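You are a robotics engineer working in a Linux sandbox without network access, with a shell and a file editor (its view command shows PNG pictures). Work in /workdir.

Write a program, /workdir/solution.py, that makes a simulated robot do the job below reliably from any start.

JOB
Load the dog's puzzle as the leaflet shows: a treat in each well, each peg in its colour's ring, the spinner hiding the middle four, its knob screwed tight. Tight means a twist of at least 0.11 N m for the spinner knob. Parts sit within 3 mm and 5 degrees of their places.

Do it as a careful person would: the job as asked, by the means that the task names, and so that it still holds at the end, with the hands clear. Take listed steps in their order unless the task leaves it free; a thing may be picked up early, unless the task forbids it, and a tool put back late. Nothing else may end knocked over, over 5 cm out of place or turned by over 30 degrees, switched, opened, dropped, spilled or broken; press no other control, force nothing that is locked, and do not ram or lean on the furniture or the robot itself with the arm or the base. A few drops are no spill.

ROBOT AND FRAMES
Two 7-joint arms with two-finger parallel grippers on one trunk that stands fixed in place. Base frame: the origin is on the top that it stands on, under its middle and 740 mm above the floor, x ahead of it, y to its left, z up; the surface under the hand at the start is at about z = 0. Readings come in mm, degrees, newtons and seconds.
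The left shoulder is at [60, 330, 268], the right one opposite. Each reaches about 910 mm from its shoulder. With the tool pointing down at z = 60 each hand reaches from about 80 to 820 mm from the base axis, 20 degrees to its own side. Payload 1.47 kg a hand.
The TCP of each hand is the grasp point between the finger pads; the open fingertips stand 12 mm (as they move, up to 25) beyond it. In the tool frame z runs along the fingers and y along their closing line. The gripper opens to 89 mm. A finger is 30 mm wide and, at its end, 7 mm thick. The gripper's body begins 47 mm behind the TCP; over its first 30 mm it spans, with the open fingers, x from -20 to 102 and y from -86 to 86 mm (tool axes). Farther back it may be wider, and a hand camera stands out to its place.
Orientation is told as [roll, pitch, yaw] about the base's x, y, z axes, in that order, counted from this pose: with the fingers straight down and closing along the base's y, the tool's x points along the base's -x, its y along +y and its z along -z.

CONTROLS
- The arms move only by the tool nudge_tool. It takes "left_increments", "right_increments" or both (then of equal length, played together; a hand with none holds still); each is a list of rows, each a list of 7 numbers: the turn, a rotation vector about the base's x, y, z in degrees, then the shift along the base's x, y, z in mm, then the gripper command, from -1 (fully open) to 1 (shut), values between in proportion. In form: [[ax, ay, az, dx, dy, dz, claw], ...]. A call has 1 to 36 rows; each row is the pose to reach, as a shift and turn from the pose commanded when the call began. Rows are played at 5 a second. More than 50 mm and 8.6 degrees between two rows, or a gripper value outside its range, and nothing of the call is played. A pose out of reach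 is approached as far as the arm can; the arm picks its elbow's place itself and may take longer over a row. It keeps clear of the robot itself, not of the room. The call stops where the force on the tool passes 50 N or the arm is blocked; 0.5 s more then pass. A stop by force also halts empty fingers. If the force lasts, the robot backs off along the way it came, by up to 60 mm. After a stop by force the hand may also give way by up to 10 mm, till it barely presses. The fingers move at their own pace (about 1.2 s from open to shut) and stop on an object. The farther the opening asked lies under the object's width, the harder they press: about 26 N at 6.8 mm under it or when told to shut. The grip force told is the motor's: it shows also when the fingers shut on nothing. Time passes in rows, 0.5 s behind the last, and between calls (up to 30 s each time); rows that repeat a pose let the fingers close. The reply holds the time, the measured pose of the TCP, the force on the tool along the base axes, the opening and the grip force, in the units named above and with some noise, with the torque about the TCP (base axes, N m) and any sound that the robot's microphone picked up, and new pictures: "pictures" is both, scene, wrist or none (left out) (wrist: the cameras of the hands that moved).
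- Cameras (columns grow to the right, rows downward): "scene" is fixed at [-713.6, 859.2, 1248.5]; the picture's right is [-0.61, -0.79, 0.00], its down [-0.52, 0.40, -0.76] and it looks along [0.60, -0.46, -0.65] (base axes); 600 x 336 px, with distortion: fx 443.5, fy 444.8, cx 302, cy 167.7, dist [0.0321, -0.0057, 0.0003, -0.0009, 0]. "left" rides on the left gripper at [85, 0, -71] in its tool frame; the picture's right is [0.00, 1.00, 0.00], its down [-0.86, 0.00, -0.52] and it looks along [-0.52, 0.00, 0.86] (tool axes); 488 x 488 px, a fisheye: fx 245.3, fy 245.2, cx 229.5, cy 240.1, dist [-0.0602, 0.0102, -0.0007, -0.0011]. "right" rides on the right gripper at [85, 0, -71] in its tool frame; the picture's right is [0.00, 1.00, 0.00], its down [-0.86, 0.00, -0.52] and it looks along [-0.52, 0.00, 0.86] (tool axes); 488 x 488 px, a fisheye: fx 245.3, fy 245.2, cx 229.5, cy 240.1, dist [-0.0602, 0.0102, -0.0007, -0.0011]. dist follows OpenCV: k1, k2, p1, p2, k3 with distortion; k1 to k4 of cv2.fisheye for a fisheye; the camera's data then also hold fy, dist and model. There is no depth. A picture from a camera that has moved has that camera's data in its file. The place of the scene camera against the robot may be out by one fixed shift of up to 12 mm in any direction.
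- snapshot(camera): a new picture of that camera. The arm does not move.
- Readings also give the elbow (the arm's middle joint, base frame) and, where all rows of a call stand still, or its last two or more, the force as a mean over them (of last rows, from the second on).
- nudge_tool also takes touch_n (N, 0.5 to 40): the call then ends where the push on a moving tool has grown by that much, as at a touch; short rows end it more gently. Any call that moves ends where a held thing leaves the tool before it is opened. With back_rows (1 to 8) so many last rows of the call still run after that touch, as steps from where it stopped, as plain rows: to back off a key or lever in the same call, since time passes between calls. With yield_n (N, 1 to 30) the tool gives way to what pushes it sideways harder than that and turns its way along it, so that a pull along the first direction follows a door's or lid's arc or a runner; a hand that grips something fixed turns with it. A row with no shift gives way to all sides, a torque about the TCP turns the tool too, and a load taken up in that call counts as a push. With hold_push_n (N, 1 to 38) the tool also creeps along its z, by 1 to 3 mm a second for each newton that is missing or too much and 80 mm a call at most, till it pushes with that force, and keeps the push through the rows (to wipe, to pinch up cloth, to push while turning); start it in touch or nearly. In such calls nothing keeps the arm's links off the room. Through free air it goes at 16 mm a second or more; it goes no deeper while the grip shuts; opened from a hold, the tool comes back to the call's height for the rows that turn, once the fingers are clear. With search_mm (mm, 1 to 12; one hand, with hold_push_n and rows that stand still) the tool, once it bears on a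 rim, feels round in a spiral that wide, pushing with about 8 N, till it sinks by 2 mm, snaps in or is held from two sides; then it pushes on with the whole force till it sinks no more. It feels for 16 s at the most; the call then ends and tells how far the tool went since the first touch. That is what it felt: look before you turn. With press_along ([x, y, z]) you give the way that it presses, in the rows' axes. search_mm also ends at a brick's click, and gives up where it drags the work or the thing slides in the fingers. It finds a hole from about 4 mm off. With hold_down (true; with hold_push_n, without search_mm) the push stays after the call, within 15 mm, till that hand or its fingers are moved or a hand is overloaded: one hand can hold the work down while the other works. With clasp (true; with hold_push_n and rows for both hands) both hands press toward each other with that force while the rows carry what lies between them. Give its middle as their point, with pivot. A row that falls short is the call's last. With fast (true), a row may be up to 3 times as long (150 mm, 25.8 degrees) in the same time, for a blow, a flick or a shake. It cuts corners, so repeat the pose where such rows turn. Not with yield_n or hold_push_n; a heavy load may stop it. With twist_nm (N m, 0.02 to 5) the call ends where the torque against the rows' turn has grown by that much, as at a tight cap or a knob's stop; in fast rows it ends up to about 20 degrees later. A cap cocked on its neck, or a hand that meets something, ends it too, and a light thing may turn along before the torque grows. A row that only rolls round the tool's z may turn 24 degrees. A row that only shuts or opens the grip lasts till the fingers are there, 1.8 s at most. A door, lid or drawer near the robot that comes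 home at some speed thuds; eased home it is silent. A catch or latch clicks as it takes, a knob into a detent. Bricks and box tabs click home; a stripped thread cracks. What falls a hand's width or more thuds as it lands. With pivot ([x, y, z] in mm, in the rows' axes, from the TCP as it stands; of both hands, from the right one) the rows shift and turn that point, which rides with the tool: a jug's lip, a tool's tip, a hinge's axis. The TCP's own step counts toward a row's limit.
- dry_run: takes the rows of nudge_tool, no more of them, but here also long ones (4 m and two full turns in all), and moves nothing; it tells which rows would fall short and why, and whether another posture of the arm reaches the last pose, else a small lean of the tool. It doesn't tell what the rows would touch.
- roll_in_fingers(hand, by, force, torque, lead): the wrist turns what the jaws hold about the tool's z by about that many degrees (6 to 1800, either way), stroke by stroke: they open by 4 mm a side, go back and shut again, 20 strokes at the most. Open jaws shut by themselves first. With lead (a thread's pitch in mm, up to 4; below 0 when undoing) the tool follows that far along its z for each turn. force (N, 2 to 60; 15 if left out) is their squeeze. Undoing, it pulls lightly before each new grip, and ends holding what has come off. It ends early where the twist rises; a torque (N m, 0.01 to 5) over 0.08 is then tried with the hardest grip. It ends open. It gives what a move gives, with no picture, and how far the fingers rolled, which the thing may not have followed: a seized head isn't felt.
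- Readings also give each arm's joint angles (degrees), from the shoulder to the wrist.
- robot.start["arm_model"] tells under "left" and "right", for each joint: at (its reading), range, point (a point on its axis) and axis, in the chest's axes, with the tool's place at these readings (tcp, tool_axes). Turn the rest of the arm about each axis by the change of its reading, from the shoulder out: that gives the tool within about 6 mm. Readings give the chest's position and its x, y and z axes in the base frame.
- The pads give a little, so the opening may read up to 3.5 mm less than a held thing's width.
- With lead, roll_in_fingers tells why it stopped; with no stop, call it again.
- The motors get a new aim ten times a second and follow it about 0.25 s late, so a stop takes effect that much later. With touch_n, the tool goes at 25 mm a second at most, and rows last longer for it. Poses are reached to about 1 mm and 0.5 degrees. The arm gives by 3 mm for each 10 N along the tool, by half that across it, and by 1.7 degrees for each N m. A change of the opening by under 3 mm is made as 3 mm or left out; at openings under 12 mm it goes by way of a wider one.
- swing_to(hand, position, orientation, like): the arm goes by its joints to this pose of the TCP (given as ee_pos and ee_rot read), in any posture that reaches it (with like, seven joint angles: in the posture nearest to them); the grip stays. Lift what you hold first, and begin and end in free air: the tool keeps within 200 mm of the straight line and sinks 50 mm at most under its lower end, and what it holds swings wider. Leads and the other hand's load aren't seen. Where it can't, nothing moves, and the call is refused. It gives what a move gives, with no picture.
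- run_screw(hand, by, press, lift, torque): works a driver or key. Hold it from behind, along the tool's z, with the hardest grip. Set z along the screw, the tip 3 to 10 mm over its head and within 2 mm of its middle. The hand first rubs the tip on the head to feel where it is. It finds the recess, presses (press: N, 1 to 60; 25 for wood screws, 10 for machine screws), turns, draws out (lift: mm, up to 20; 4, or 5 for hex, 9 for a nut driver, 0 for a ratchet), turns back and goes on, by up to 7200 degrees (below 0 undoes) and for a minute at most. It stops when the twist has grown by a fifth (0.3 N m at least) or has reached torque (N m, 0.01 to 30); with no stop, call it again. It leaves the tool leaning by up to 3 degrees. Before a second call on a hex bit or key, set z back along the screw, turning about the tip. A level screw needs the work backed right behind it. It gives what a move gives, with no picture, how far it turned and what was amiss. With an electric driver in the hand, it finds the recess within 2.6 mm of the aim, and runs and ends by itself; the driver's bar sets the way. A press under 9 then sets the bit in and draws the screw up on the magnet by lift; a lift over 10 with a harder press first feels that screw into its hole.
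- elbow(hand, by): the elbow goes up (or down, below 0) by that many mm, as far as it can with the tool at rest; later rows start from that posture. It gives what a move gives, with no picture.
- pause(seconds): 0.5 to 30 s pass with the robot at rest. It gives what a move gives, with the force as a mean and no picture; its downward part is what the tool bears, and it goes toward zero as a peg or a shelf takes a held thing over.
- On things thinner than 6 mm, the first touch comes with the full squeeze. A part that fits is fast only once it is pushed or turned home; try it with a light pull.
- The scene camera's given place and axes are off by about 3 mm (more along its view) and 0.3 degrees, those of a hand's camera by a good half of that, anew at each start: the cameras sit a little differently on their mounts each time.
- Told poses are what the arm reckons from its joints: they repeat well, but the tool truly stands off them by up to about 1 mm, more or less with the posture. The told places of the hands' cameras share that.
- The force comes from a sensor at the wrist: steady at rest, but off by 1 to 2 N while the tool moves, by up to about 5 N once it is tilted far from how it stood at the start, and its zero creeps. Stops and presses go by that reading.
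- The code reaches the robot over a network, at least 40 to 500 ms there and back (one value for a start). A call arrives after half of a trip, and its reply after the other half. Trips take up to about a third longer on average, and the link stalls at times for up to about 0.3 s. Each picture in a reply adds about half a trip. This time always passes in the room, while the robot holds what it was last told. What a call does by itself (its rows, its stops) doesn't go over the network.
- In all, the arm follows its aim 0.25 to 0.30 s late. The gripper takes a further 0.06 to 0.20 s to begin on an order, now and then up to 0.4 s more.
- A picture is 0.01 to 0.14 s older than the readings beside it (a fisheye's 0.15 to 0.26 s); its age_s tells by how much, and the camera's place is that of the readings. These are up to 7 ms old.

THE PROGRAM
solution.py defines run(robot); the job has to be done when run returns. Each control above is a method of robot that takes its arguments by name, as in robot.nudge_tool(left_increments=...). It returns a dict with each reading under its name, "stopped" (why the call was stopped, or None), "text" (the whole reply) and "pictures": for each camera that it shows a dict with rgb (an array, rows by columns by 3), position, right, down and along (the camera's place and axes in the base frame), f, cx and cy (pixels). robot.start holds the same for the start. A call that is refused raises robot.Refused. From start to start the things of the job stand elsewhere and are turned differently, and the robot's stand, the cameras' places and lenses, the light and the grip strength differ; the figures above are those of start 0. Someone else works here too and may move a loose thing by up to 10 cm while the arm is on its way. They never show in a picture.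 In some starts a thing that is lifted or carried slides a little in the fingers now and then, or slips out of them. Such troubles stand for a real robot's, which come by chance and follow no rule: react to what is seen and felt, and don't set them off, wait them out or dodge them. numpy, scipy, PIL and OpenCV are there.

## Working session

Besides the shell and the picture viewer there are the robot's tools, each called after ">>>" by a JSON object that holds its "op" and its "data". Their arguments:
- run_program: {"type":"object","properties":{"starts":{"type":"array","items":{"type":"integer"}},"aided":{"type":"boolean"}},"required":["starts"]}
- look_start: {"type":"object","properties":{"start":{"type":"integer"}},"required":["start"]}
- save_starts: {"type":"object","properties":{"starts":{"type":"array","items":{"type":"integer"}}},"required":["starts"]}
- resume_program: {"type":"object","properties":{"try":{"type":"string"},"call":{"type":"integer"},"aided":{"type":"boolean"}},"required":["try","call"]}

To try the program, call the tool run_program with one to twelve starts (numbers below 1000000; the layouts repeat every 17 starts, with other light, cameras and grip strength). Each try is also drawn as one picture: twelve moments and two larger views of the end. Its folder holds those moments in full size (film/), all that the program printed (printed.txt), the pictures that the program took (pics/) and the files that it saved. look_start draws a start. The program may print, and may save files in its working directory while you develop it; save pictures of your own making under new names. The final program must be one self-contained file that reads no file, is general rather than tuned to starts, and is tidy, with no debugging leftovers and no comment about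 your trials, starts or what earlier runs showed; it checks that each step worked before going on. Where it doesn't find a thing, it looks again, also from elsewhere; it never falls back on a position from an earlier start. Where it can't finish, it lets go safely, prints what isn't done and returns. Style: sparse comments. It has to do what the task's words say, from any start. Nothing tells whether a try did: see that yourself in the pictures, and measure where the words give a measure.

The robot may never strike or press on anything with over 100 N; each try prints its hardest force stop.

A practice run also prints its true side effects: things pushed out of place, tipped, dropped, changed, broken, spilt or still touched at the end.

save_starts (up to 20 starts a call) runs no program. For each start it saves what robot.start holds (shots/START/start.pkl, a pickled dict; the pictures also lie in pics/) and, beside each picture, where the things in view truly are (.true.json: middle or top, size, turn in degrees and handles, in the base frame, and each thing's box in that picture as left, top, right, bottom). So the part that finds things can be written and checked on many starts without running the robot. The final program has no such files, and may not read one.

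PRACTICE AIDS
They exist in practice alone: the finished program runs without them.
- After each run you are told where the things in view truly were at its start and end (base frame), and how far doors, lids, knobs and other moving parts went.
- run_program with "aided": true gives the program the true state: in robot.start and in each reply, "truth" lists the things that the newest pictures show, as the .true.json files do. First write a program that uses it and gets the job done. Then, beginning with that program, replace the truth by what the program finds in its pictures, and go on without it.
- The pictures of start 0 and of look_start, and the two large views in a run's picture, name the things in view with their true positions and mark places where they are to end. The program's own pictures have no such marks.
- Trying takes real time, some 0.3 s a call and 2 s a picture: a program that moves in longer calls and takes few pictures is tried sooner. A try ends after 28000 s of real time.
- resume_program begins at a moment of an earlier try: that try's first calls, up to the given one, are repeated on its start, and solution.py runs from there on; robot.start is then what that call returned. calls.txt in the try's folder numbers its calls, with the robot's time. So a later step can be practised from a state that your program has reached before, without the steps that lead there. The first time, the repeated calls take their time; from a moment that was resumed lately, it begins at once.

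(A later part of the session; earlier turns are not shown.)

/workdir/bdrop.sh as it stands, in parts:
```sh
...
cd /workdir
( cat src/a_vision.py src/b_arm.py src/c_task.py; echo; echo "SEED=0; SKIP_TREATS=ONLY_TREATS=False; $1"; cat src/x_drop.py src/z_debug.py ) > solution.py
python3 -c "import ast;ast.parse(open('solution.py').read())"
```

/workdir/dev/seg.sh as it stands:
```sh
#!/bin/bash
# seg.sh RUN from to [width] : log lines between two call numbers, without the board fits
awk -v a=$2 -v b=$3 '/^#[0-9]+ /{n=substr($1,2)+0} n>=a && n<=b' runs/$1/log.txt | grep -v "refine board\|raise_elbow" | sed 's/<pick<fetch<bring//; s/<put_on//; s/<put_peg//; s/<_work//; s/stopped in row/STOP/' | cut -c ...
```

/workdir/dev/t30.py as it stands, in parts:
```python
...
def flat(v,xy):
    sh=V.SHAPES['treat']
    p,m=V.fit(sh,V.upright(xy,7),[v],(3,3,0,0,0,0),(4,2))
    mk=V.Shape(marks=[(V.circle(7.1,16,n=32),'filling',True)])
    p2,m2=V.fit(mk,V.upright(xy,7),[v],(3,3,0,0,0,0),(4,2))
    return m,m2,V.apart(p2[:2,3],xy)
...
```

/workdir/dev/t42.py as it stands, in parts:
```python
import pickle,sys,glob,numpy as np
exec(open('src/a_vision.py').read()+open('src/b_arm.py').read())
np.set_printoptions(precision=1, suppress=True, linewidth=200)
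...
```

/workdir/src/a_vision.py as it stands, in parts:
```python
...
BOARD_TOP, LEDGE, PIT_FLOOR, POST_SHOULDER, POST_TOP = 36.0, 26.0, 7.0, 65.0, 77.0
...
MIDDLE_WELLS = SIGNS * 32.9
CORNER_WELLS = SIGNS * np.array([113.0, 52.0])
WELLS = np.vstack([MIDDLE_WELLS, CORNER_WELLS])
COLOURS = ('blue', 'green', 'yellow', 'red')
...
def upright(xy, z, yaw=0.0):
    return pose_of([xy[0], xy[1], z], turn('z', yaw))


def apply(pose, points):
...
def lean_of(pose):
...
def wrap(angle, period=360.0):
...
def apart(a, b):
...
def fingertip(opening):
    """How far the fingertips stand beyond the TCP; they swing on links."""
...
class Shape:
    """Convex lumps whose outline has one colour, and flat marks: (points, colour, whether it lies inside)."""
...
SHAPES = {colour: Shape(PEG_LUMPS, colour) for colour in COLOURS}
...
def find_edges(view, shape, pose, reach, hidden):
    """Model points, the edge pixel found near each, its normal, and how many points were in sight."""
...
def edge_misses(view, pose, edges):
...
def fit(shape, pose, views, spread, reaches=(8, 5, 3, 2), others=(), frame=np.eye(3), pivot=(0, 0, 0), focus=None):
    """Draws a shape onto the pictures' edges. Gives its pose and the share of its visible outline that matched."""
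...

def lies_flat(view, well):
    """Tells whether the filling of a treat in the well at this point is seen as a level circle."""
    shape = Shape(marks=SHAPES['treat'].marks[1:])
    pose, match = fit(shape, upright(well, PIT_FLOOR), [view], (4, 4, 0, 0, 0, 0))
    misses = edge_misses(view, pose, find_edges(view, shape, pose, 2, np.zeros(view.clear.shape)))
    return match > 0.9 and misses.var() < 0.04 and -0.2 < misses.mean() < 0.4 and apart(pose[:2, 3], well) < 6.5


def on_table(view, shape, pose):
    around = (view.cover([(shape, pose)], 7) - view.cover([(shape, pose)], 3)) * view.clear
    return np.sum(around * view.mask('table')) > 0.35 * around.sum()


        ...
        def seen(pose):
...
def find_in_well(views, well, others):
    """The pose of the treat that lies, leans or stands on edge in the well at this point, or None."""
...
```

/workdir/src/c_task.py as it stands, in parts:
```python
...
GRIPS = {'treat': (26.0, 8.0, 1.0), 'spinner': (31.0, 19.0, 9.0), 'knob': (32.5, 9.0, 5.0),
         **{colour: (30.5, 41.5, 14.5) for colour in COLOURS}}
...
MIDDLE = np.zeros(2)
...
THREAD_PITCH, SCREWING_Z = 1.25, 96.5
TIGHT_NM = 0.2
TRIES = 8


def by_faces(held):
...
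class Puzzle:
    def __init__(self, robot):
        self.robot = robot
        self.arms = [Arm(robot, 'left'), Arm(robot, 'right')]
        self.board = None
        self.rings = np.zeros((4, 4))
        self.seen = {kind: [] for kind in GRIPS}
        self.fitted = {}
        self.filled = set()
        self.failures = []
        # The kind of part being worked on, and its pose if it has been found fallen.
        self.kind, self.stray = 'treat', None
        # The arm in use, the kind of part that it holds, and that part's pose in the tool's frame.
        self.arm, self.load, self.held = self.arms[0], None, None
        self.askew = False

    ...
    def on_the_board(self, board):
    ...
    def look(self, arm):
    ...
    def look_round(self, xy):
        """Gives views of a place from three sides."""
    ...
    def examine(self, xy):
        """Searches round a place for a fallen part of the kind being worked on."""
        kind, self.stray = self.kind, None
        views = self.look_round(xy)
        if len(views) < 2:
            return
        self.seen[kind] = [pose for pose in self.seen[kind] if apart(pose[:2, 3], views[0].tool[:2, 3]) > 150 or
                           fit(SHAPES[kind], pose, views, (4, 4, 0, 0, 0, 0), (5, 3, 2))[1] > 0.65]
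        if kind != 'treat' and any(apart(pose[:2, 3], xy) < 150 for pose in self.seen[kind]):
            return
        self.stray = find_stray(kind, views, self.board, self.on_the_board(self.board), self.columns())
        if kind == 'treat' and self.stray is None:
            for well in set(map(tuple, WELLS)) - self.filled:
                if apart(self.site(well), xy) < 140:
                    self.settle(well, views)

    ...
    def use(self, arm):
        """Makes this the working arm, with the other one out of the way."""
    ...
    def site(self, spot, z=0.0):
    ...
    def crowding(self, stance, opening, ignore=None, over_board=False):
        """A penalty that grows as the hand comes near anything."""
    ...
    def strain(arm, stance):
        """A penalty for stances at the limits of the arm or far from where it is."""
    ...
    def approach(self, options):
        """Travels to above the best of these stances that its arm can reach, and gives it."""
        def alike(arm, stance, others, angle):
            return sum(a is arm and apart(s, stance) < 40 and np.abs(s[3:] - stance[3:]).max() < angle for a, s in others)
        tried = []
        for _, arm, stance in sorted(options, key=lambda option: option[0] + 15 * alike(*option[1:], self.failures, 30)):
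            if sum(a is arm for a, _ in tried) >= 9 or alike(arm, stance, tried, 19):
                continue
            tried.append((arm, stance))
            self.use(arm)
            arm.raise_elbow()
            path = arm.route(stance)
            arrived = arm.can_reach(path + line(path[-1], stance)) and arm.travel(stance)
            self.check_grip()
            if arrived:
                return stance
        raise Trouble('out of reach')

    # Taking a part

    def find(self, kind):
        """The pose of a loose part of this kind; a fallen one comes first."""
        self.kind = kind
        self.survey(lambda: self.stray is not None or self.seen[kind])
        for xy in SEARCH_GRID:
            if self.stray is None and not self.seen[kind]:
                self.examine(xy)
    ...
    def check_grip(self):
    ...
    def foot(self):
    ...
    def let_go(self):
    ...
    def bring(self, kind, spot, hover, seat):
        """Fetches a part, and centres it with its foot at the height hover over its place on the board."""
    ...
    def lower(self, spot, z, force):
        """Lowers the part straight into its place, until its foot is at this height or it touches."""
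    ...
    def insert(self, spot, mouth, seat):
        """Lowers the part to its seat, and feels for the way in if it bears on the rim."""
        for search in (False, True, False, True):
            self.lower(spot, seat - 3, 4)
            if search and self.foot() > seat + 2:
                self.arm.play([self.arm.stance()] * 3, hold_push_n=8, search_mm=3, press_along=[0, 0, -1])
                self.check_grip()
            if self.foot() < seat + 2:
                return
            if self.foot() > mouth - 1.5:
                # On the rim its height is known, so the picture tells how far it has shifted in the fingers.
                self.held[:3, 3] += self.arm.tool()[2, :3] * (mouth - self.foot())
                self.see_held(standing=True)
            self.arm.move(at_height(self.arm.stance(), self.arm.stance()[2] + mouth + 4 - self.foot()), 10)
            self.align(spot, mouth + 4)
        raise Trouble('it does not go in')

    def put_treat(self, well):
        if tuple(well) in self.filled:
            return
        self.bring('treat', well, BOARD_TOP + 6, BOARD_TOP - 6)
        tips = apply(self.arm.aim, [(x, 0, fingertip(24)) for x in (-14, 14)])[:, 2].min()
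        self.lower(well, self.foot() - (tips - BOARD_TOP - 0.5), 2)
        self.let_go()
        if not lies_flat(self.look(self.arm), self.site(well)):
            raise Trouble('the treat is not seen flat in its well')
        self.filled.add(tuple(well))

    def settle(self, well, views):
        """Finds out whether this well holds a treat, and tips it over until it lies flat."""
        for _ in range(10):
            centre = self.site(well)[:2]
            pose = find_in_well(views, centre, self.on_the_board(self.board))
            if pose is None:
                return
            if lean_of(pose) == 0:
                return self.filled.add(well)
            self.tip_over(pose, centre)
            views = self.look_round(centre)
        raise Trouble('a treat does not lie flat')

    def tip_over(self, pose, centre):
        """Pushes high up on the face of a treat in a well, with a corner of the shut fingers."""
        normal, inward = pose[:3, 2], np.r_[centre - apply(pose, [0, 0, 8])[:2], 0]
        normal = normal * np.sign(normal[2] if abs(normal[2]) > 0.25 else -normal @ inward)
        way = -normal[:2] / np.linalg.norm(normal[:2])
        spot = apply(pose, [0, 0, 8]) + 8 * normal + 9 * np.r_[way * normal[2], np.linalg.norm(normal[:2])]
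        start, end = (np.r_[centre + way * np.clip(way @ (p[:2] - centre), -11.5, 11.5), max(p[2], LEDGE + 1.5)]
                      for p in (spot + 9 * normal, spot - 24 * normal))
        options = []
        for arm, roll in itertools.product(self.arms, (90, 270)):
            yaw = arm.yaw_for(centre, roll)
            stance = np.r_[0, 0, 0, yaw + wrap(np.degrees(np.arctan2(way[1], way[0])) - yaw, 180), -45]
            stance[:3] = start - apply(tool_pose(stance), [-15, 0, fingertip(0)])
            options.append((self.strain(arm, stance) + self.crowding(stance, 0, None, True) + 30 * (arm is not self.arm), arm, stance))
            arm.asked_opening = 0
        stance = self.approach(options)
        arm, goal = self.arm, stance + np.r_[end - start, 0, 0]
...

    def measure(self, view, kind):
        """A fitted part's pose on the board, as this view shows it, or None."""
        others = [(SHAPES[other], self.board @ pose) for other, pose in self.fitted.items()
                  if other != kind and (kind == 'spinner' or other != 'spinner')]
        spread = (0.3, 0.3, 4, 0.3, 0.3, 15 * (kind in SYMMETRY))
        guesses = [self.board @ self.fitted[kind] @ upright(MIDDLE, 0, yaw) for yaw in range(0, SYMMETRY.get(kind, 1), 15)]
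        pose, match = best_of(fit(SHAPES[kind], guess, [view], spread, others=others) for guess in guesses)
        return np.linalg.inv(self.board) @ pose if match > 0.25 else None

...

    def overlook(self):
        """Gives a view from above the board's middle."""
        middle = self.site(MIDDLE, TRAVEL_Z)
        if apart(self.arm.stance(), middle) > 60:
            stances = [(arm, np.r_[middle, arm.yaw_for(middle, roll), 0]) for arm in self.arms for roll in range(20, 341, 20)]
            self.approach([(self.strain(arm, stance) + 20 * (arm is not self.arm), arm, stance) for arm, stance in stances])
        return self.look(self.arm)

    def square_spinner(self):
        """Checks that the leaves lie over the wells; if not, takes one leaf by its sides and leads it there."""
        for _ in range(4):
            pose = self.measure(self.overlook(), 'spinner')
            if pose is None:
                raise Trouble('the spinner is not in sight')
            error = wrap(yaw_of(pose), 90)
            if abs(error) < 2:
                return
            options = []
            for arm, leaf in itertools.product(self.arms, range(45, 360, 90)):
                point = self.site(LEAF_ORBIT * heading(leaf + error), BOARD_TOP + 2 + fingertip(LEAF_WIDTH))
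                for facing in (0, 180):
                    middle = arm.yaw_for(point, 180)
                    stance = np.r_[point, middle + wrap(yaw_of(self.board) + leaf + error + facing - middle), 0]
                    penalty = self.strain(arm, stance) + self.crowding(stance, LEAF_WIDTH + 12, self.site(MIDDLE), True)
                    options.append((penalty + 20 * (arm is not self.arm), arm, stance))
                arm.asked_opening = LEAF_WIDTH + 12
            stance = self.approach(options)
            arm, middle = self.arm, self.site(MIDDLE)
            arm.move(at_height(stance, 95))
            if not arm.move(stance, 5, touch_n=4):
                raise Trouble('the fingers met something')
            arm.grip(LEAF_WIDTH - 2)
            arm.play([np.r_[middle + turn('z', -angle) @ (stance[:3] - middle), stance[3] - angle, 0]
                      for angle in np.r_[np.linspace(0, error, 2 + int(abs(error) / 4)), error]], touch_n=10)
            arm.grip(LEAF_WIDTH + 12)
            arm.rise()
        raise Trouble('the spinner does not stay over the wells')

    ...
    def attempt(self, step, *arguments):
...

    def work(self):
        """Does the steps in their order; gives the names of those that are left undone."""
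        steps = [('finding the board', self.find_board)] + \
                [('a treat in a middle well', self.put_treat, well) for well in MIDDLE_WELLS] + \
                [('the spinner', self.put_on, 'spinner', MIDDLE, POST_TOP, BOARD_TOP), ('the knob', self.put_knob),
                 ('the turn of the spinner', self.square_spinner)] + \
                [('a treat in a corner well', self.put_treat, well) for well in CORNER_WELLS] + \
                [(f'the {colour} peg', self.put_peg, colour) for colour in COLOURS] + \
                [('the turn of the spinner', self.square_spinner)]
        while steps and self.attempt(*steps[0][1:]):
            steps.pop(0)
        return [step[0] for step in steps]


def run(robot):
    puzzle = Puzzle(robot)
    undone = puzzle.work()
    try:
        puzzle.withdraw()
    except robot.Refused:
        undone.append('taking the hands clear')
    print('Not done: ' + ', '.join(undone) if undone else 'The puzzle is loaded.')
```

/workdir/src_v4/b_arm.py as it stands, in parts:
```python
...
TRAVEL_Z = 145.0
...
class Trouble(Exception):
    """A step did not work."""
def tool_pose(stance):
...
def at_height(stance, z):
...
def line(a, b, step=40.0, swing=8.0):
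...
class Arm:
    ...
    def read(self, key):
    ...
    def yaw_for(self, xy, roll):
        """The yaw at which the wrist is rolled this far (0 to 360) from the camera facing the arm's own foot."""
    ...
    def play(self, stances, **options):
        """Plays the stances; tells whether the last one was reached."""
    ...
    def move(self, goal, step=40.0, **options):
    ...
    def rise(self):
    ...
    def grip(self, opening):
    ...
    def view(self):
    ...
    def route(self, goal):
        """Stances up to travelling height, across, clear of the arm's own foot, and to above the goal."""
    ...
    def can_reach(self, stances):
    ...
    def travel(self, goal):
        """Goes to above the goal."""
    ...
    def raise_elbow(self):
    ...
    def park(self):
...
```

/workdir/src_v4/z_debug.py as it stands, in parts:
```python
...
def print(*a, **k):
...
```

```bash
cd /workdir && cp -r src src_v5 && python3 - <<'EOF'
p='src/a_vision.py'; s=open(p).read()
old=s[s.index("def lies_flat("):s.index("def on_table(")]
new='''def flat_treat(view, well):
    """The pose of a treat in the well at this point if its filling is seen as a level circle, or else None."""
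    shape = Shape(marks=SHAPES['treat'].marks[1:])
    pose, match = fit(shape, upright(well, PIT_FLOOR), [view], (4, 4, 0, 0, 0, 0))
    misses = edge_misses(view, pose, find_edges(view, shape, pose, 2, np.zeros(view.clear.shape)))
    level = match > 0.9 and misses.var() < 0.04 and -0.2 < misses.mean() < 0.4
    return pose if level and apart(pose[:2, 3], well) < 6.5 else None


'''
s=s.replace(old,new); open(p,'w').write(s)

p='src/c_task.py'; s=open(p).read()
s=s.replace("TIGHT_NM = 0.2\n","TIGHT_NM = 0.2\nCENTRED_MM = 2.2\nRELEASE_GAP = 2.0\n")
s=s.replace("        self.filled = set()\n        self.failures = []\n","        # For each well in which a treat lies flat: how far that is off its middle.\n        self.filled = {}\n        self.failures = []\n")
s=s.replace("for well in set(map(tuple, WELLS)) - self.filled:","for well in set(map(tuple, WELLS)) - set(self.filled):")
old=s[s.index("    def put_treat("):s.index("    def measure(")]
new='''    def put_treat(self, well):
        if well not in self.filled:
            self.bring('treat', well, BOARD_TOP + 6, BOARD_TOP - 6)
            tips = apply(self.arm.aim, [(x, 0, fingertip(24)) for x in (-14, 14)])[:, 2].min()
            self.lower(well, self.foot() - (tips - BOARD_TOP - 0.5), 2)
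            # Fingers that only just open guide the treat as it sinks.
            self.arm.grip(GRIPS['treat'][0] + RELEASE_GAP)
            self.let_go()
            self.see_treat(well)
        for _ in range(4):
            if np.linalg.norm(self.filled[well]) > CENTRED_MM:
                self.centre_treat(self.site(well)[:2], self.filled.pop(well))
                self.see_treat(well)

    def see_treat(self, well):
        pose = flat_treat(self.overlook(well), self.site(well))
        if pose is None:
            raise Trouble('the treat is not seen flat in its well')
        self.filled[well] = (pose[:3, 3] - self.site(well))[:2]

    def settle(self, well, views):
        """Finds out whether this well holds a treat, and tips it over until it lies flat."""
        for _ in range(10):
            centre = self.site(well)[:2]
            pose = find_in_well(views, centre, self.on_the_board(self.board))
            if pose is None:
                return
            if lean_of(pose) == 0:
                self.filled[well] = pose[:2, 3] - centre
                return
            self.tip_over(pose, centre)
            views = self.look_round(centre)
        raise Trouble('a treat does not lie flat')

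    def reach_in(self, point, way):
        """Brings a corner of the shut fingers, leaning along way, over a point in a well. Gives the stance for that point."""
        options = []
        for arm, roll in itertools.product(self.arms, (90, 270)):
            yaw = arm.yaw_for(point, roll)
            stance = np.r_[0, 0, 0, yaw + wrap(np.degrees(np.arctan2(way[1], way[0])) - yaw, 180), -45]
            stance[:3] = point - apply(tool_pose(stance), [-15, 0, fingertip(0)])
            options.append((self.strain(arm, stance) + self.crowding(stance, 0, None, True) + 30 * (arm is not self.arm), arm, stance))
            arm.asked_opening = 0
        stance = self.approach(options)
        self.arm.move(at_height(stance, stance[2] + 25), 20)
        return stance

    def tip_over(self, pose, centre):
        """Pushes high up on the face of a treat that leans or stands on edge in a well."""
        normal, inward = pose[:3, 2], np.r_[centre - apply(pose, [0, 0, 8])[:2], 0]
        normal = normal * np.sign(normal[2] if abs(normal[2]) > 0.25 else -normal @ inward)
        way = -normal[:2] / np.linalg.norm(normal[:2])
        spot = apply(pose, [0, 0, 8]) + 8 * normal + 9 * np.r_[way * normal[2], np.linalg.norm(normal[:2])]
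        start, end = (np.r_[centre + way * np.clip(way @ (p[:2] - centre), -11.5, 11.5), max(p[2], LEDGE + 1.5)]
                      for p in (spot + 9 * normal, spot - 24 * normal))
        stance = self.reach_in(start, way)
        arm, goal = self.arm, stance + np.r_[end - start, 0, 0]
        if not arm.move(stance, 3, touch_n=2):
            # The corner has landed on the treat, and drags it over by its top.
            stance[2] = arm.stance()[2] - 1.2
            goal[2] = min(goal[2], stance[2]) if abs(normal[2]) > 0.25 else stance[2] - 1
        arm.play([stance] + line(stance, goal, 1.0), touch_n=12)
        arm.rise()

    def centre_treat(self, centre, offset):
        """Presses lightly on a treat that lies flat in a well, and slides it to the middle."""
        stance = self.reach_in(np.r_[centre + 1.3 * offset, PIT_FLOOR + SHAPES['treat'].height], offset)
        arm = self.arm
        arm.move(at_height(stance, stance[2] - 3), 2, touch_n=2)
        start = arm.stance()
        goal = start - np.r_[offset, 0, 0, 0]
        arm.play([start] * 4 + line(start, goal, 0.7) + [goal] * 2, hold_push_n=3, press_along=[0, 0, -1])
        arm.rise()

'''
s=s.replace(old,new)
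old=s[s.index("    def overlook("):s.index("    def square_spinner(")]
new='''    def overlook(self, spot):
        """Gives a view from above this place on the board."""
        point = self.site(spot, TRAVEL_Z)
        if apart(self.arm.stance(), point) > 60 or self.arm.stance()[4] < -20:
            stances = [(arm, np.r_[point, arm.yaw_for(point, roll), 0]) for arm in self.arms for roll in range(20, 341, 20)]
            self.approach([(self.strain(arm, stance) + 20 * (arm is not self.arm), arm, stance) for arm, stance in stances])
        return self.look(self.arm)

'''
s=s.replace(old,new).replace("self.overlook()","self.overlook(MIDDLE)")
s=s.replace("            if self.foot() > mouth - 1.5:\n                # On the rim its height","            if self.load in COLOURS and self.foot() > mouth - 1.5:\n                # On the rim its height")
old=s[s.index("        tried = []\n"):s.index("    # Taking a part")]
new='''        options = sorted(options, key=lambda option: option[0] + 15 * alike(*option[1:], self.failures, 30))
        for from_parking in (False, True):
            if from_parking:
                self.arm.park()
            tried = []
            for _, arm, stance in options:
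                if sum(a is arm for a, _ in tried) >= 9 or alike(arm, stance, tried, 19):
                    continue
                tried.append((arm, stance))
                self.use(arm)
                arm.raise_elbow()
                path = arm.route(stance)
                arrived = arm.can_reach(path + line(path[-1], stance)) and arm.travel(stance)
                self.check_grip()
                if arrived:
                    return stance
        raise Trouble('out of reach')

'''
s=s.replace(old,new)
old=s[s.index("    def work(self):"):s.index("def run(robot):")]
new='''    def far_first(self, wells):
        """The wells in an order in which no treat is carried over a full one."""
        source = np.mean([pose[:2, 3] for pose in self.seen['treat']] or [self.arms[0].base], 0)
        return sorted(map(tuple, wells), key=lambda well: -apart(self.site(well), source))

    def work(self):
        """Does the steps in their order; gives the names of those that are left undone."""
        if not self.attempt(self.find_board):
            return ['anything, as the board was not found']
        steps = [('a treat in a middle well', self.put_treat, well) for well in self.far_first(MIDDLE_WELLS)] + \\
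                [('the spinner', self.put_on, 'spinner', MIDDLE, POST_TOP, BOARD_TOP), ('the knob', self.put_knob),
                 ('the turn of the spinner', self.square_spinner)] + \\
                [('a treat in a corner well', self.put_treat, well) for well in self.far_first(CORNER_WELLS)] + \\
                [(f'the {colour} peg', self.put_peg, colour) for colour in COLOURS] + \\
                [('the turn of the spinner', self.square_spinner)]
        while steps and self.attempt(*steps[0][1:]):
            steps.pop(0)
        return [step[0] for step in steps] + \\
               ['centring a treat' for offset in self.filled.values() if np.linalg.norm(offset) > 3]


'''
s=s.replace(old,new)
open(p,'w').write(s)
EOF
cat > src/x_gap.py <<'EOF'


# ---- practice harness: compares release openings, and centres more treats than needed
CENTRED_MM = 1.6
_pt0, _st0, _work1 = Puzzle.put_treat, Puzzle.see_treat, Puzzle.work
_cnt = [0]
def _pt(self, well):
    global RELEASE_GAP
    _cnt[0] += 1; RELEASE_GAP = (1.0, 2.5, 1.0, 4.0)[_cnt[0] % 4]; _cnt.append(0)
    return _pt0(self, well)
def _st(self, well):
    _st0(self, well)
    print(f'   OFFSET gap {RELEASE_GAP} round {_cnt[-1]} {self.filled[well].round(2)} {np.linalg.norm(self.filled[well]):.2f}'); _cnt[-1] += 1
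def _w(self):
    self.put_on = self.put_knob = self.square_spinner = self.put_peg = lambda *a: None
    return _work1(self)
Puzzle.put_treat, Puzzle.see_treat, Puzzle.work = _pt, _st, _w
EOF
cat src/a_vision.py src/b_arm.py src/c_task.py src/x_gap.py src/z_debug.py > solution.py; python3 -c "import ast;ast.parse(open('/workdir/solution.py').read())"
```

```text
(no output)
```

>>> {"op": "run_program", "data": {"starts": [0,1,2,7], "aided": true}}

```text
start 0: the program ran to its end; ended at 278 s after 201 calls; force stops 0; side effects: none; picture: runs/027_start0/film.png
truly, at the start (base frame, mm): dog puzzle board middle [252.0, 41.0, 39.0], turned -49.0 degrees; dog treat middle [284.0, 495.0, 12.0], turned -109.0 degrees; dog treat middle [262.0, 444.0, 12.0], turned -109.0 degrees; dog treat middle [247.0, 389.0, 12.0], turned -109.0 degrees; dog treat middle [224.0, 334.0, 12.0], turned -109.0 degrees; dog treat middle [338.0, 474.0, 12.0], turned -109.0 degrees; dog treat middle [317.0, 424.0, 12.0], turned -109.0 degrees; dog treat middle [301.0, 371.0, 12.0], turned -109.0 degrees; dog treat middle [280.0, 316.0, 12.0], turned -109.0 degrees; puzzle peg middle [464.0, -251.0, 26.0], turned 29.0 degrees; puzzle peg middle [452.0, -402.0, 26.0], turned 115.0 degrees; puzzle peg middle [484.0, -85.0, 26.0], turned -34.0 degrees; puzzle peg middle [278.0, -251.0, 26.0], turned 19.0 degrees; clover spinner middle [599.0, 268.0, 14.0], turned -105.0 degrees; spinner knob middle [113.0, -229.0, 10.0], turned 98.0 degrees; leaflet middle [651.0, -55.0, 133.0], turned -84.0 degrees
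truly, at the end (base frame, mm): dog puzzle board middle [252.0, 41.0, 39.0], turned -49.0 degrees; dog treat middle [206.0, 45.0, 16.0], turned -96.0 degrees; dog treat middle [286.0, -79.0, 16.0], turned -25.0 degrees; dog treat middle [139.0, 94.0, 16.0], turned -136.0 degrees; dog treat middle [217.0, 160.0, 16.0], turned 164.0 degrees; dog treat middle [249.0, -6.0, 16.0], turned -116.0 degrees; dog treat middle [300.0, 38.0, 16.0], turned -179.0 degrees; dog treat middle [256.0, 86.0, 16.0], turned 101.0 degrees; dog treat middle [365.0, -10.0, 16.0], turned 71.0 degrees; puzzle peg middle [464.0, -251.0, 26.0], turned 29.0 degrees; puzzle peg middle [452.0, -402.0, 26.0], turned 115.0 degrees; puzzle peg middle [484.0, -85.0, 26.0], turned -34.0 degrees; puzzle peg middle [278.0, -251.0, 26.0], turned 19.0 degrees; clover spinner middle [599.0, 268.0, 14.0], turned -105.0 degrees; spinner knob middle [113.0, -229.0, 10.0], turned 98.0 degrees; treat tin middle [281.0, 406.0, 5.0], turned -109.0 degrees
#201 The puzzle is loaded.

start 1: the program ran to its end; ended at 427 s after 227 calls; force stops 0; side effects: none; picture: runs/027_start1/film.png
truly, at the start (base frame, mm): dog puzzle board middle [268.0, -50.0, 39.0], turned -104.0 degrees; dog treat middle [178.0, 405.0, 12.0], turned -88.0 degrees; dog treat middle [176.0, 350.0, 12.0], turned -88.0 degrees; dog treat middle [182.0, 292.0, 12.0], turned -88.0 degrees; dog treat middle [180.0, 232.0, 12.0], turned -88.0 degrees; dog treat middle [236.0, 405.0, 12.0], turned -88.0 degrees; dog treat middle [234.0, 350.0, 12.0], turned -88.0 degrees; dog treat middle [239.0, 295.0, 12.0], turned -88.0 degrees; dog treat middle [239.0, 237.0, 12.0], turned -88.0 degrees; puzzle peg middle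 [213.0, -304.0, 26.0], turned -113.0 degrees; puzzle peg middle [481.0, 39.0, 26.0], turned -64.0 degrees; puzzle peg middle [482.0, -107.0, 26.0], turned -99.0 degrees; puzzle peg middle [471.0, -217.0, 26.0], turned -150.0 degrees; clover spinner middle [407.0, 369.0, 14.0], turned -166.0 degrees; spinner knob middle [339.0, -306.0, 10.0], turned 97.0 degrees; leaflet middle [634.0, -15.0, 133.0], turned -90.0 degrees
truly, at the end (base frame, mm): dog puzzle board middle [268.0, -50.0, 39.0], turned -104.0 degrees; dog treat middle [189.0, -147.0, 16.0], turned -100.0 degrees; dog treat middle [246.0, 73.0, 16.0], turned -163.0 degrees; dog treat middle [347.0, 47.0, 16.0], turned -147.0 degrees; dog treat middle [289.0, -173.0, 16.0], turned 33.0 degrees; dog treat middle [308.0, -27.0, 16.0], turned 132.0 degrees; dog treat middle [291.0, -89.0, 16.0], turned -126.0 degrees; puzzle peg middle [213.0, -304.0, 26.0], turned -113.0 degrees; puzzle peg middle [481.0, 39.0, 26.0], turned -64.0 degrees; puzzle peg middle [482.0, -107.0, 26.0], turned -99.0 degrees; puzzle peg middle [471.0, -217.0, 26.0], turned -150.0 degrees; clover spinner middle [407.0, 369.0, 14.0], turned -166.0 degrees; spinner knob middle [339.0, -306.0, 10.0], turned 97.0 degrees; treat tin middle [208.0, 320.0, 5.0], turned -88.0 degrees; dog lead middle [645.0, 476.0, 11.0], turned -75.0 degrees; can of pet food middle [655.0, -555.0, 55.0], turned -115.0 degrees
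#85 not where it was
#227 The puzzle is loaded.

start 2: the program ran to its end; ended at 288 s after 190 calls; force stops 0; side effects: none; picture: runs/027_start2/film.png
truly, at the start (base frame, mm): dog puzzle board middle [234.0, -97.0, 39.0], turned 15.0 degrees; dog treat middle [202.0, 306.0, 12.0], turned -82.0 degrees; dog treat middle [205.0, 251.0, 12.0], turned -82.0 degrees; dog treat middle [217.0, 194.0, 12.0], turned -82.0 degrees; dog treat middle [221.0, 135.0, 12.0], turned -82.0 degrees; dog treat middle [259.0, 312.0, 12.0], turned -82.0 degrees; dog treat middle [263.0, 257.0, 12.0], turned -82.0 degrees; dog treat middle [273.0, 203.0, 12.0], turned -82.0 degrees; dog treat middle [279.0, 145.0, 12.0], turned -82.0 degrees; puzzle peg middle [533.0, -415.0, 26.0], turned 173.0 degrees; puzzle peg middle [267.0, -352.0, 26.0], turned -4.0 degrees; puzzle peg middle [450.0, -321.0, 26.0], turned 91.0 degrees; puzzle peg middle [487.0, -192.0, 26.0], turned -50.0 degrees; clover spinner middle [464.0, 210.0, 14.0], turned -131.0 degrees; spinner knob middle [199.0, -305.0, 10.0], turned 91.0 degrees; leaflet middle [686.0, -109.0, 133.0], turned -89.0 degrees
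truly, at the end (base frame, mm): dog puzzle board middle [234.0, -97.0, 39.0], turned 15.0 degrees; dog treat middle [331.0, -19.0, 16.0], turned -179.0 degrees; dog treat middle [113.0, -75.0, 16.0], turned -70.0 degrees; dog treat middle [139.0, -175.0, 16.0], turned 14.0 degrees; dog treat middle [274.0, -121.0, 16.0], turned -153.0 degrees; dog treat middle [357.0, -118.0, 16.0], turned 99.0 degrees; dog treat middle [258.0, -58.0, 16.0], turned -174.0 degrees; dog treat middle [195.0, -74.0, 16.0], turned 46.0 degrees; dog treat middle [211.0, -137.0, 16.0], turned -46.0 degrees; puzzle peg middle [533.0, -415.0, 26.0], turned 173.0 degrees; puzzle peg middle [267.0, -352.0, 26.0], turned -4.0 degrees; puzzle peg middle [450.0, -321.0, 26.0], turned 91.0 degrees; puzzle peg middle [487.0, -192.0, 26.0], turned -50.0 degrees; clover spinner middle [464.0, 210.0, 14.0], turned -131.0 degrees; spinner knob middle [199.0, -305.0, 10.0], turned 91.0 degrees; treat tin middle [240.0, 225.0, 5.0], turned -82.0 degrees
#190 The puzzle is loaded.

start 7: the program ran to its end; ended at 286 s after 191 calls; force stops 0; side effects: none; picture: runs/027_start7/film.png
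truly, at the start (base frame, mm): dog puzzle board middle [364.0, -245.0, 39.0], turned -20.0 degrees; dog treat middle [248.0, 157.0, 12.0], turned -119.0 degrees; dog treat middle [218.0, 111.0, 12.0], turned -119.0 degrees; dog treat middle [193.0, 59.0, 12.0], turned -119.0 degrees; dog treat middle [160.0, 9.0, 12.0], turned -119.0 degrees; dog treat middle [298.0, 127.0, 12.0], turned -119.0 degrees; dog treat middle [268.0, 81.0, 12.0], turned -119.0 degrees; dog treat middle [243.0, 31.0, 12.0], turned -119.0 degrees; dog treat middle [212.0, -18.0, 12.0], turned -119.0 degrees; puzzle peg middle [480.0, -439.0, 26.0], turned -158.0 degrees; puzzle peg middle [131.0, -565.0, 26.0], turned -4.0 degrees; puzzle peg middle [329.0, -462.0, 26.0], turned -98.0 degrees; puzzle peg middle [241.0, -522.0, 26.0], turned -138.0 degrees; clover spinner middle [515.0, 71.0, 14.0], turned -133.0 degrees; spinner knob middle [231.0, -591.0, 10.0], turned -150.0 degrees; treat tin middle [230.0, 69.0, 5.0], turned -119.0 degrees
truly, at the end (base frame, mm): dog puzzle board middle [364.0, -245.0, 39.0], turned -20.0 degrees; dog treat middle [276.0, -159.0, 16.0], turned 171.0 degrees; dog treat middle [240.0, -256.0, 16.0], turned -109.0 degrees; dog treat middle [488.0, -236.0, 16.0], turned 163.0 degrees; dog treat middle [406.0, -225.0, 16.0], turned -177.0 degrees; dog treat middle [453.0, -332.0, 16.0], turned 22.0 degrees; dog treat middle [345.0, -204.0, 16.0], turned 105.0 degrees; dog treat middle [384.0, -286.0, 16.0], turned 40.0 degrees; dog treat middle [323.0, -265.0, 16.0], turned 134.0 degrees; puzzle peg middle [480.0, -439.0, 26.0], turned -158.0 degrees; puzzle peg middle [131.0, -565.0, 26.0], turned -4.0 degrees; puzzle peg middle [329.0, -462.0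, 26.0], turned -98.0 degrees; puzzle peg middle [241.0, -522.0, 26.0], turned -138.0 degrees; clover spinner middle [515.0, 71.0, 14.0], turned -133.0 degrees; spinner knob middle [231.0, -591.0, 10.0], turned -150.0 degrees; fruit hopper middle [260.0, 675.0, 23.0], turned -90.0 degrees
#120 not where it was
#191 The puzzle is loaded.
```

```bash
cd /workdir && for s in 0 1 2 7; do grep -h OFFSET runs/027_start$s/log.txt | awk '{printf "g%s/r%s:%s  ", $3,$5,$NF}'; echo; done; grep -h -A0 "centre_treat\|OFFSET.*round [1-9]" runs/027_start[02]/log.txt | grep -v dry | sed 's/<put_treat<_pt<_w//; s/stopped in row/STOP/' | cut -c1-200 | head -40; grep -h "grip<put_treat" runs/027_start0/log.txt | sed 's/.* w/w/' | tr '\n' ' '
```

```text
g2.5/r0:0.58  g1.0/r0:0.67  g4.0/r0:1.12  g1.0/r0:0.91  g2.5/r0:1.11  g1.0/r0:0.25  g4.0/r0:1.60  g1.0/r0:0.51  
g2.5/r0:1.44  g1.0/r0:0.77  g4.0/r0:1.90  g4.0/r1:0.63  g2.5/r0:0.97  g1.0/r0:1.32  g4.0/r0:1.77  g4.0/r1:0.67  g1.0/r0:2.01  g1.0/r1:0.11  g2.5/r0:1.72  g2.5/r1:0.08  
g2.5/r0:1.12  g1.0/r0:0.39  g4.0/r0:0.25  g1.0/r0:0.71  g2.5/r0:0.50  g1.0/r0:1.42  g4.0/r0:3.08  g4.0/r1:0.64  g1.0/r0:0.15  
g2.5/r0:0.84  g1.0/r0:0.53  g4.0/r0:0.89  g1.0/r0:0.75  g2.5/r0:0.70  g4.0/r0:0.90  g1.0/r0:1.24  g2.5/r0:0.76  
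#158 t229.9 r travel<approach<reach_in<centre_treat<put_treat  p[113.2, -71.8, 144.9] r[-0.2, 44.8, 69.0] F[-1.1, -0.5, 0.0] T0.11 w0.0/23.0 J3=13.2 
#159 t231.4 r move<reach_in<centre_treat<put_treat<_pt  p[112.1, -71.5, 75.3] r[-0.2, 45.2, 69.1] F[-0.7, -0.3, -0.3] T0.07 w0.0/22.9 J3=13.6 
#160 t235.1 r move<centre_treat<put_treat<_pt {'touch_n': 2} p[112.6, -71.9, 51.8] r[-0.3, 45.1, 69.0] F[-0.1, -0.2, 0.5] T0.04 w0.0/22.6 J3=13.7 STOP 14 (right hand): the force on the tool changed by
#161 t238.0 r centre_treat<put_treat<_pt {'hold_push_n': 3, 'press_along': [0, 0, -1]} p[114.1, -68.8, 51.6] r[0.2, 45.0, 69.3] F[-0.6, -1.1, 3.6] T0.04 w0.0/22.0 J3=13.7 
#162 t239.5 r move<rise<centre_treat<put_treat<_pt  p[113.8, -69.3, 143.9] r[0.2, 44.8, 69.4] F[-0.8, -0.4, -0.3] T0.07 w0.0/22.5 J3=15.5 
--
   OFFSET gap 4.0 round 1 [ 0.27 -0.58] 0.64
w28.1/0.1 J3=40.4  w27.1/0.1 J3=77.1  w30.4/0.0 J3=2.8  w27.1/0.1 J3=-22.6  w28.1/0.1 J3=17.8  w27.1/0.1 J3=-28.1  w30.0/0.0 J3=5.8  w27.1/0.1 J3=-9.4  
```

```bash
cd /workdir && dev/seg.sh 027_start1 78 97 170 | grep -v "see_held"; echo; dev/seg.sh 027_start7 112 130 170 | grep -v see_held; cd dev; python3 - <<'EOF'
import pickle
for run,ns in (('027_start1',range(78,95)),('027_start7',range(110,128))):
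    log=pickle.load(open(f'/workdir/runs/{run}/log.pkl','rb'))
    for n in ns:
        R=log[n][2]
        if log[n][0]=='snapshot' and 'truth' in R:
            t=R['truth']; t=t['things'] if isinstance(t,dict) else t
            print(run,n,[tuple(int(c) for c in x['centre'][:2]) for x in t if x['name']=='dog treat' and x['centre'][2]<14])
EOF
```

```text
#78 t133.0 l travel<approach<overlook<see_treat<_st  p[307.6, -27.1, 144.6] r[-0.2, 0.0, 5.1] F[-0.1, 0.3, -0.1] T0.0 w0.0/22.3 J3=-20.6 
   fit flat_treat board [308.   -26.78   7.  ] yaw -0.0 lean 0.0 d[ 0.32 -0.54  0.  ] m1.00
   OFFSET gap 4.0 round 1 [ 0.32 -0.54] 0.63
#81 t141.9 l travel<approach<hover_over<pick<fetch  p[239.6, 349.2, 145.0] r[-0.2, -12.8, 171.5] F[1.0, -0.7, 0.6] T-0.02 w49.1/0.0 J3=-18.4 
#83 t143.8 l move<put_treat  p[239.8, 348.6, 89.3] r[0.1, -13.0, 171.2] F[1.1, -0.3, 0.1] T-0.01 w49.1/0.0 J3=-21.3 
#84 t146.1 l move<put_treat {'touch_n': 6} p[240.1, 348.6, 59.2] r[0.2, -12.9, 171.3] F[0.6, -0.5, 0.6] T-0.01 w49.1/0.1 J3=-23.0 
   fit pick treat [234.28 349.37   2.92] yaw 0.0 lean 0.0 d[-0.62  0.1  -1.08] m0.45
   fit pick treat [234.28 349.37   4.  ] yaw 0.0 lean 0.0 d[0. 0. 0.] m0.00
Retrying: not where it was
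#86 t148.6 l grip<let_go<recover  p[240.3, 348.6, 59.4] r[0.2, -12.8, 171.3] F[0.8, -0.5, 0.6] T-0.01 w62.4/0.1 J3=-23.0 
#87 t150.2 l move<rise<let_go<recover  p[239.7, 348.8, 144.5] r[0.1, -12.7, 171.3] F[1.0, -0.4, 0.3] T-0.01 w62.4/0.1 J3=-18.6 
#88 t155.7 l travel<look_round<examine<recover  p[328.4, 357.9, 144.8] r[-0.1, 0.2, 65.8] F[-0.1, 0.2, 0.2] T0.0 w88.8/0.1 J3=-44.5 
#90 t161.8 l travel<look_round<examine<recover  p[328.7, 357.7, 145.1] r[-0.2, -0.3, -174.0] F[-0.1, 0.0, 0.1] T0.0 w88.8/0.1 J3=-20.7 
#92 t167.4 l travel<look_round<examine<recover  p[329.4, 357.6, 144.6] r[0.0, 0.1, -54.1] F[0.1, 0.0, 0.1] T0.0 w88.8/0.0 J3=4.8 
   fit examine treat [217.66 402.48   4.  ] yaw -0.0 lean 0.0 d[-0.2  -0.04 -0.  ] m0.99
#95 t175.4 l travel<approach<hover_over<pick<fetch  p[223.4, 403.9, 144.8] r[0.0, -13.1, -170.2] F[0.8, -0.3, 0.6] T-0.02 w50.0/0.1 J3=-24.3 
#97 t177.3 l move<put_treat  p[223.0, 403.5, 90.6] r[0.0, -13.2, -170.2] F[0.5, -0.5, 0.7] T-0.02 w50.0/0.1 J3=-29.3 

#112 t169.7 r grip<let_go<put_treat<_pt  p[453.5, -332.6, 60.9] r[0.1, 0.0, -50.5] F[0.2, 0.1, 0.5] T0.0 w42.8/0.2 J3=5.4 
#113 t171.2 r move<rise<let_go<put_treat<_pt  p[453.4, -332.9, 145.3] r[0.2, -0.1, -50.5] F[0.4, 0.0, 0.3] T-0.01 w42.8/0.0 J3=5.2 
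   fit flat_treat board [ 452.15 -332.88    7.  ] yaw 0.0 lean 0.0 d[-0.35  0.61 -0.  ] m1.00
   OFFSET gap 2.5 round 0 [-0.35  0.61] 0.70
#116 t175.6 r travel<approach<hover_over<pick<fetch  p[191.1, 58.2, 145.3] r[-0.2, 0.2, 21.3] F[0.3, 0.1, 0.8] T0.0 w49.6/0.0 J3=38.9 
#118 t177.2 r move<put_treat  p[191.5, 58.0, 89.8] r[-0.2, 0.3, 21.2] F[0.1, 0.3, 0.4] T0.0 w49.6/0.1 J3=39.4 
#119 t179.3 r move<put_treat {'touch_n': 6} p[191.4, 57.9, 56.6] r[-0.2, 0.2, 21.2] F[0.3, 0.1, 0.8] T0.01 w49.6/0.1 J3=37.8 
   fit pick treat [192.62  58.49   0.66] yaw -0.0 lean 0.0 d[ 1.28  0.57 -3.34] m0.43
   fit pick treat [192.62  58.49   0.  ] yaw -0.0 lean 0.0 d[0. 0. 0.] m0.00
Retrying: not where it was
#121 t181.3 r grip<let_go<recover  p[191.4, 57.7, 56.5] r[0.2, -0.1, 21.2] F[0.2, -0.1, 0.5] T-0.01 w62.9/0.2 J3=37.8 
#122 t183.0 r move<rise<let_go<recover  p[191.2, 58.0, 145.6] r[0.1, -0.1, 21.3] F[0.6, 0.0, 0.7] T0.0 w62.9/0.1 J3=39.5 
#123 t184.9 r travel<look_round<examine<recover  p[191.4, 57.6, 144.5] r[0.1, -0.1, 11.5] F[0.0, -0.1, 0.4] T0.0 w88.8/0.0 J3=40.1 
#125 t190.2 r travel<look_round<examine<recover  p[191.7, 57.6, 145.2] r[0.0, -0.1, -108.7] F[0.2, -0.1, 0.3] T-0.01 w88.8/0.0 J3=52.6 
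#127 t195.4 r travel<look_round<examine<recover  p[191.9, 57.8, 144.7] r[0.0, 0.0, 131.2] F[0.0, -0.1, 0.7] T0.0 w88.8/0.1 J3=70.6 
   fit examine treat [200.62   2.75   4.  ] yaw -0.0 lean 0.0 d[0.2  0.08 0.  ] m1.00
   fit examine treat [216.26 110.25   4.  ] yaw 0.0 lean 0.0 d[ 0.27 -0.07  0.  ] m0.99
   fit examine treat [246.59 156.37   4.  ] yaw -0.0 lean 0.0 d[0.3  0.01 0.  ] m0.93
027_start1 79 [(178, 405), (176, 350), (182, 292), (180, 232), (234, 350)]
027_start1 82 [(178, 405), (176, 350), (182, 292), (180, 232), (234, 350)]
027_start1 85 [(178, 405), (176, 350), (182, 292), (180, 232), (217, 403)]
027_start1 89 [(178, 405), (176, 350), (182, 292), (180, 232), (217, 403)]
027_start1 91 [(178, 405), (176, 350), (182, 292), (180, 232), (217, 403)]
027_start1 93 [(178, 405), (176, 350), (182, 292), (180, 232), (217, 403)]
027_start7 114 [(248, 157), (218, 111), (193, 59)]
027_start7 117 [(248, 157), (218, 111), (193, 59)]
027_start7 120 [(248, 157), (218, 111), (201, 4)]
027_start7 124 [(248, 157), (218, 111), (201, 4)]
027_start7 126 [(248, 157), (218, 111), (201, 4)]
```

```bash
cd /workdir && cat build.sh && wc -l src/*.py && grep -n RELEASE_GAP src/*.py && ls runs | tail -20
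```

```text
#!/bin/bash
cd /workdir
cat src/a_vision.py src/b_arm.py src/c_task.py > solution.py
[ "$1" = final ] || cat src/z_debug.py >> solution.py
python3 -c "import ast;ast.parse(open('solution.py').read())"
  562 src/a_vision.py
  163 src/b_arm.py
  741 src/c_task.py
   23 src/x_carry.py
   65 src/x_drop.py
   17 src/x_gap.py
   14 src/x_turn.py
   58 src/z_debug.py
 1643 total
src/c_task.py:16:RELEASE_GAP = 2.0
src/c_task.py:493:            self.arm.grip(GRIPS['treat'][0] + RELEASE_GAP)
src/x_gap.py:8:    global RELEASE_GAP
src/x_gap.py:9:    _cnt[0] += 1; RELEASE_GAP = (1.0, 2.5, 1.0, 4.0)[_cnt[0] % 4]; _cnt.append(0)
src/x_gap.py:13:    print(f'   OFFSET gap {RELEASE_GAP} round {_cnt[-1]} {self.filled[well].round(2)} {np.linalg.norm(self.filled[well]):.2f}'); _cnt[-1] += 1
025_start0
025_start1
025_start2
025_start7
026_start30
026_start32
026_start33
026_start34
026_start35
026_start36
026_start37
026_start38
026_start39
026_start40
026_start41
026_start42
027_start0
027_start1
027_start2
027_start7
```

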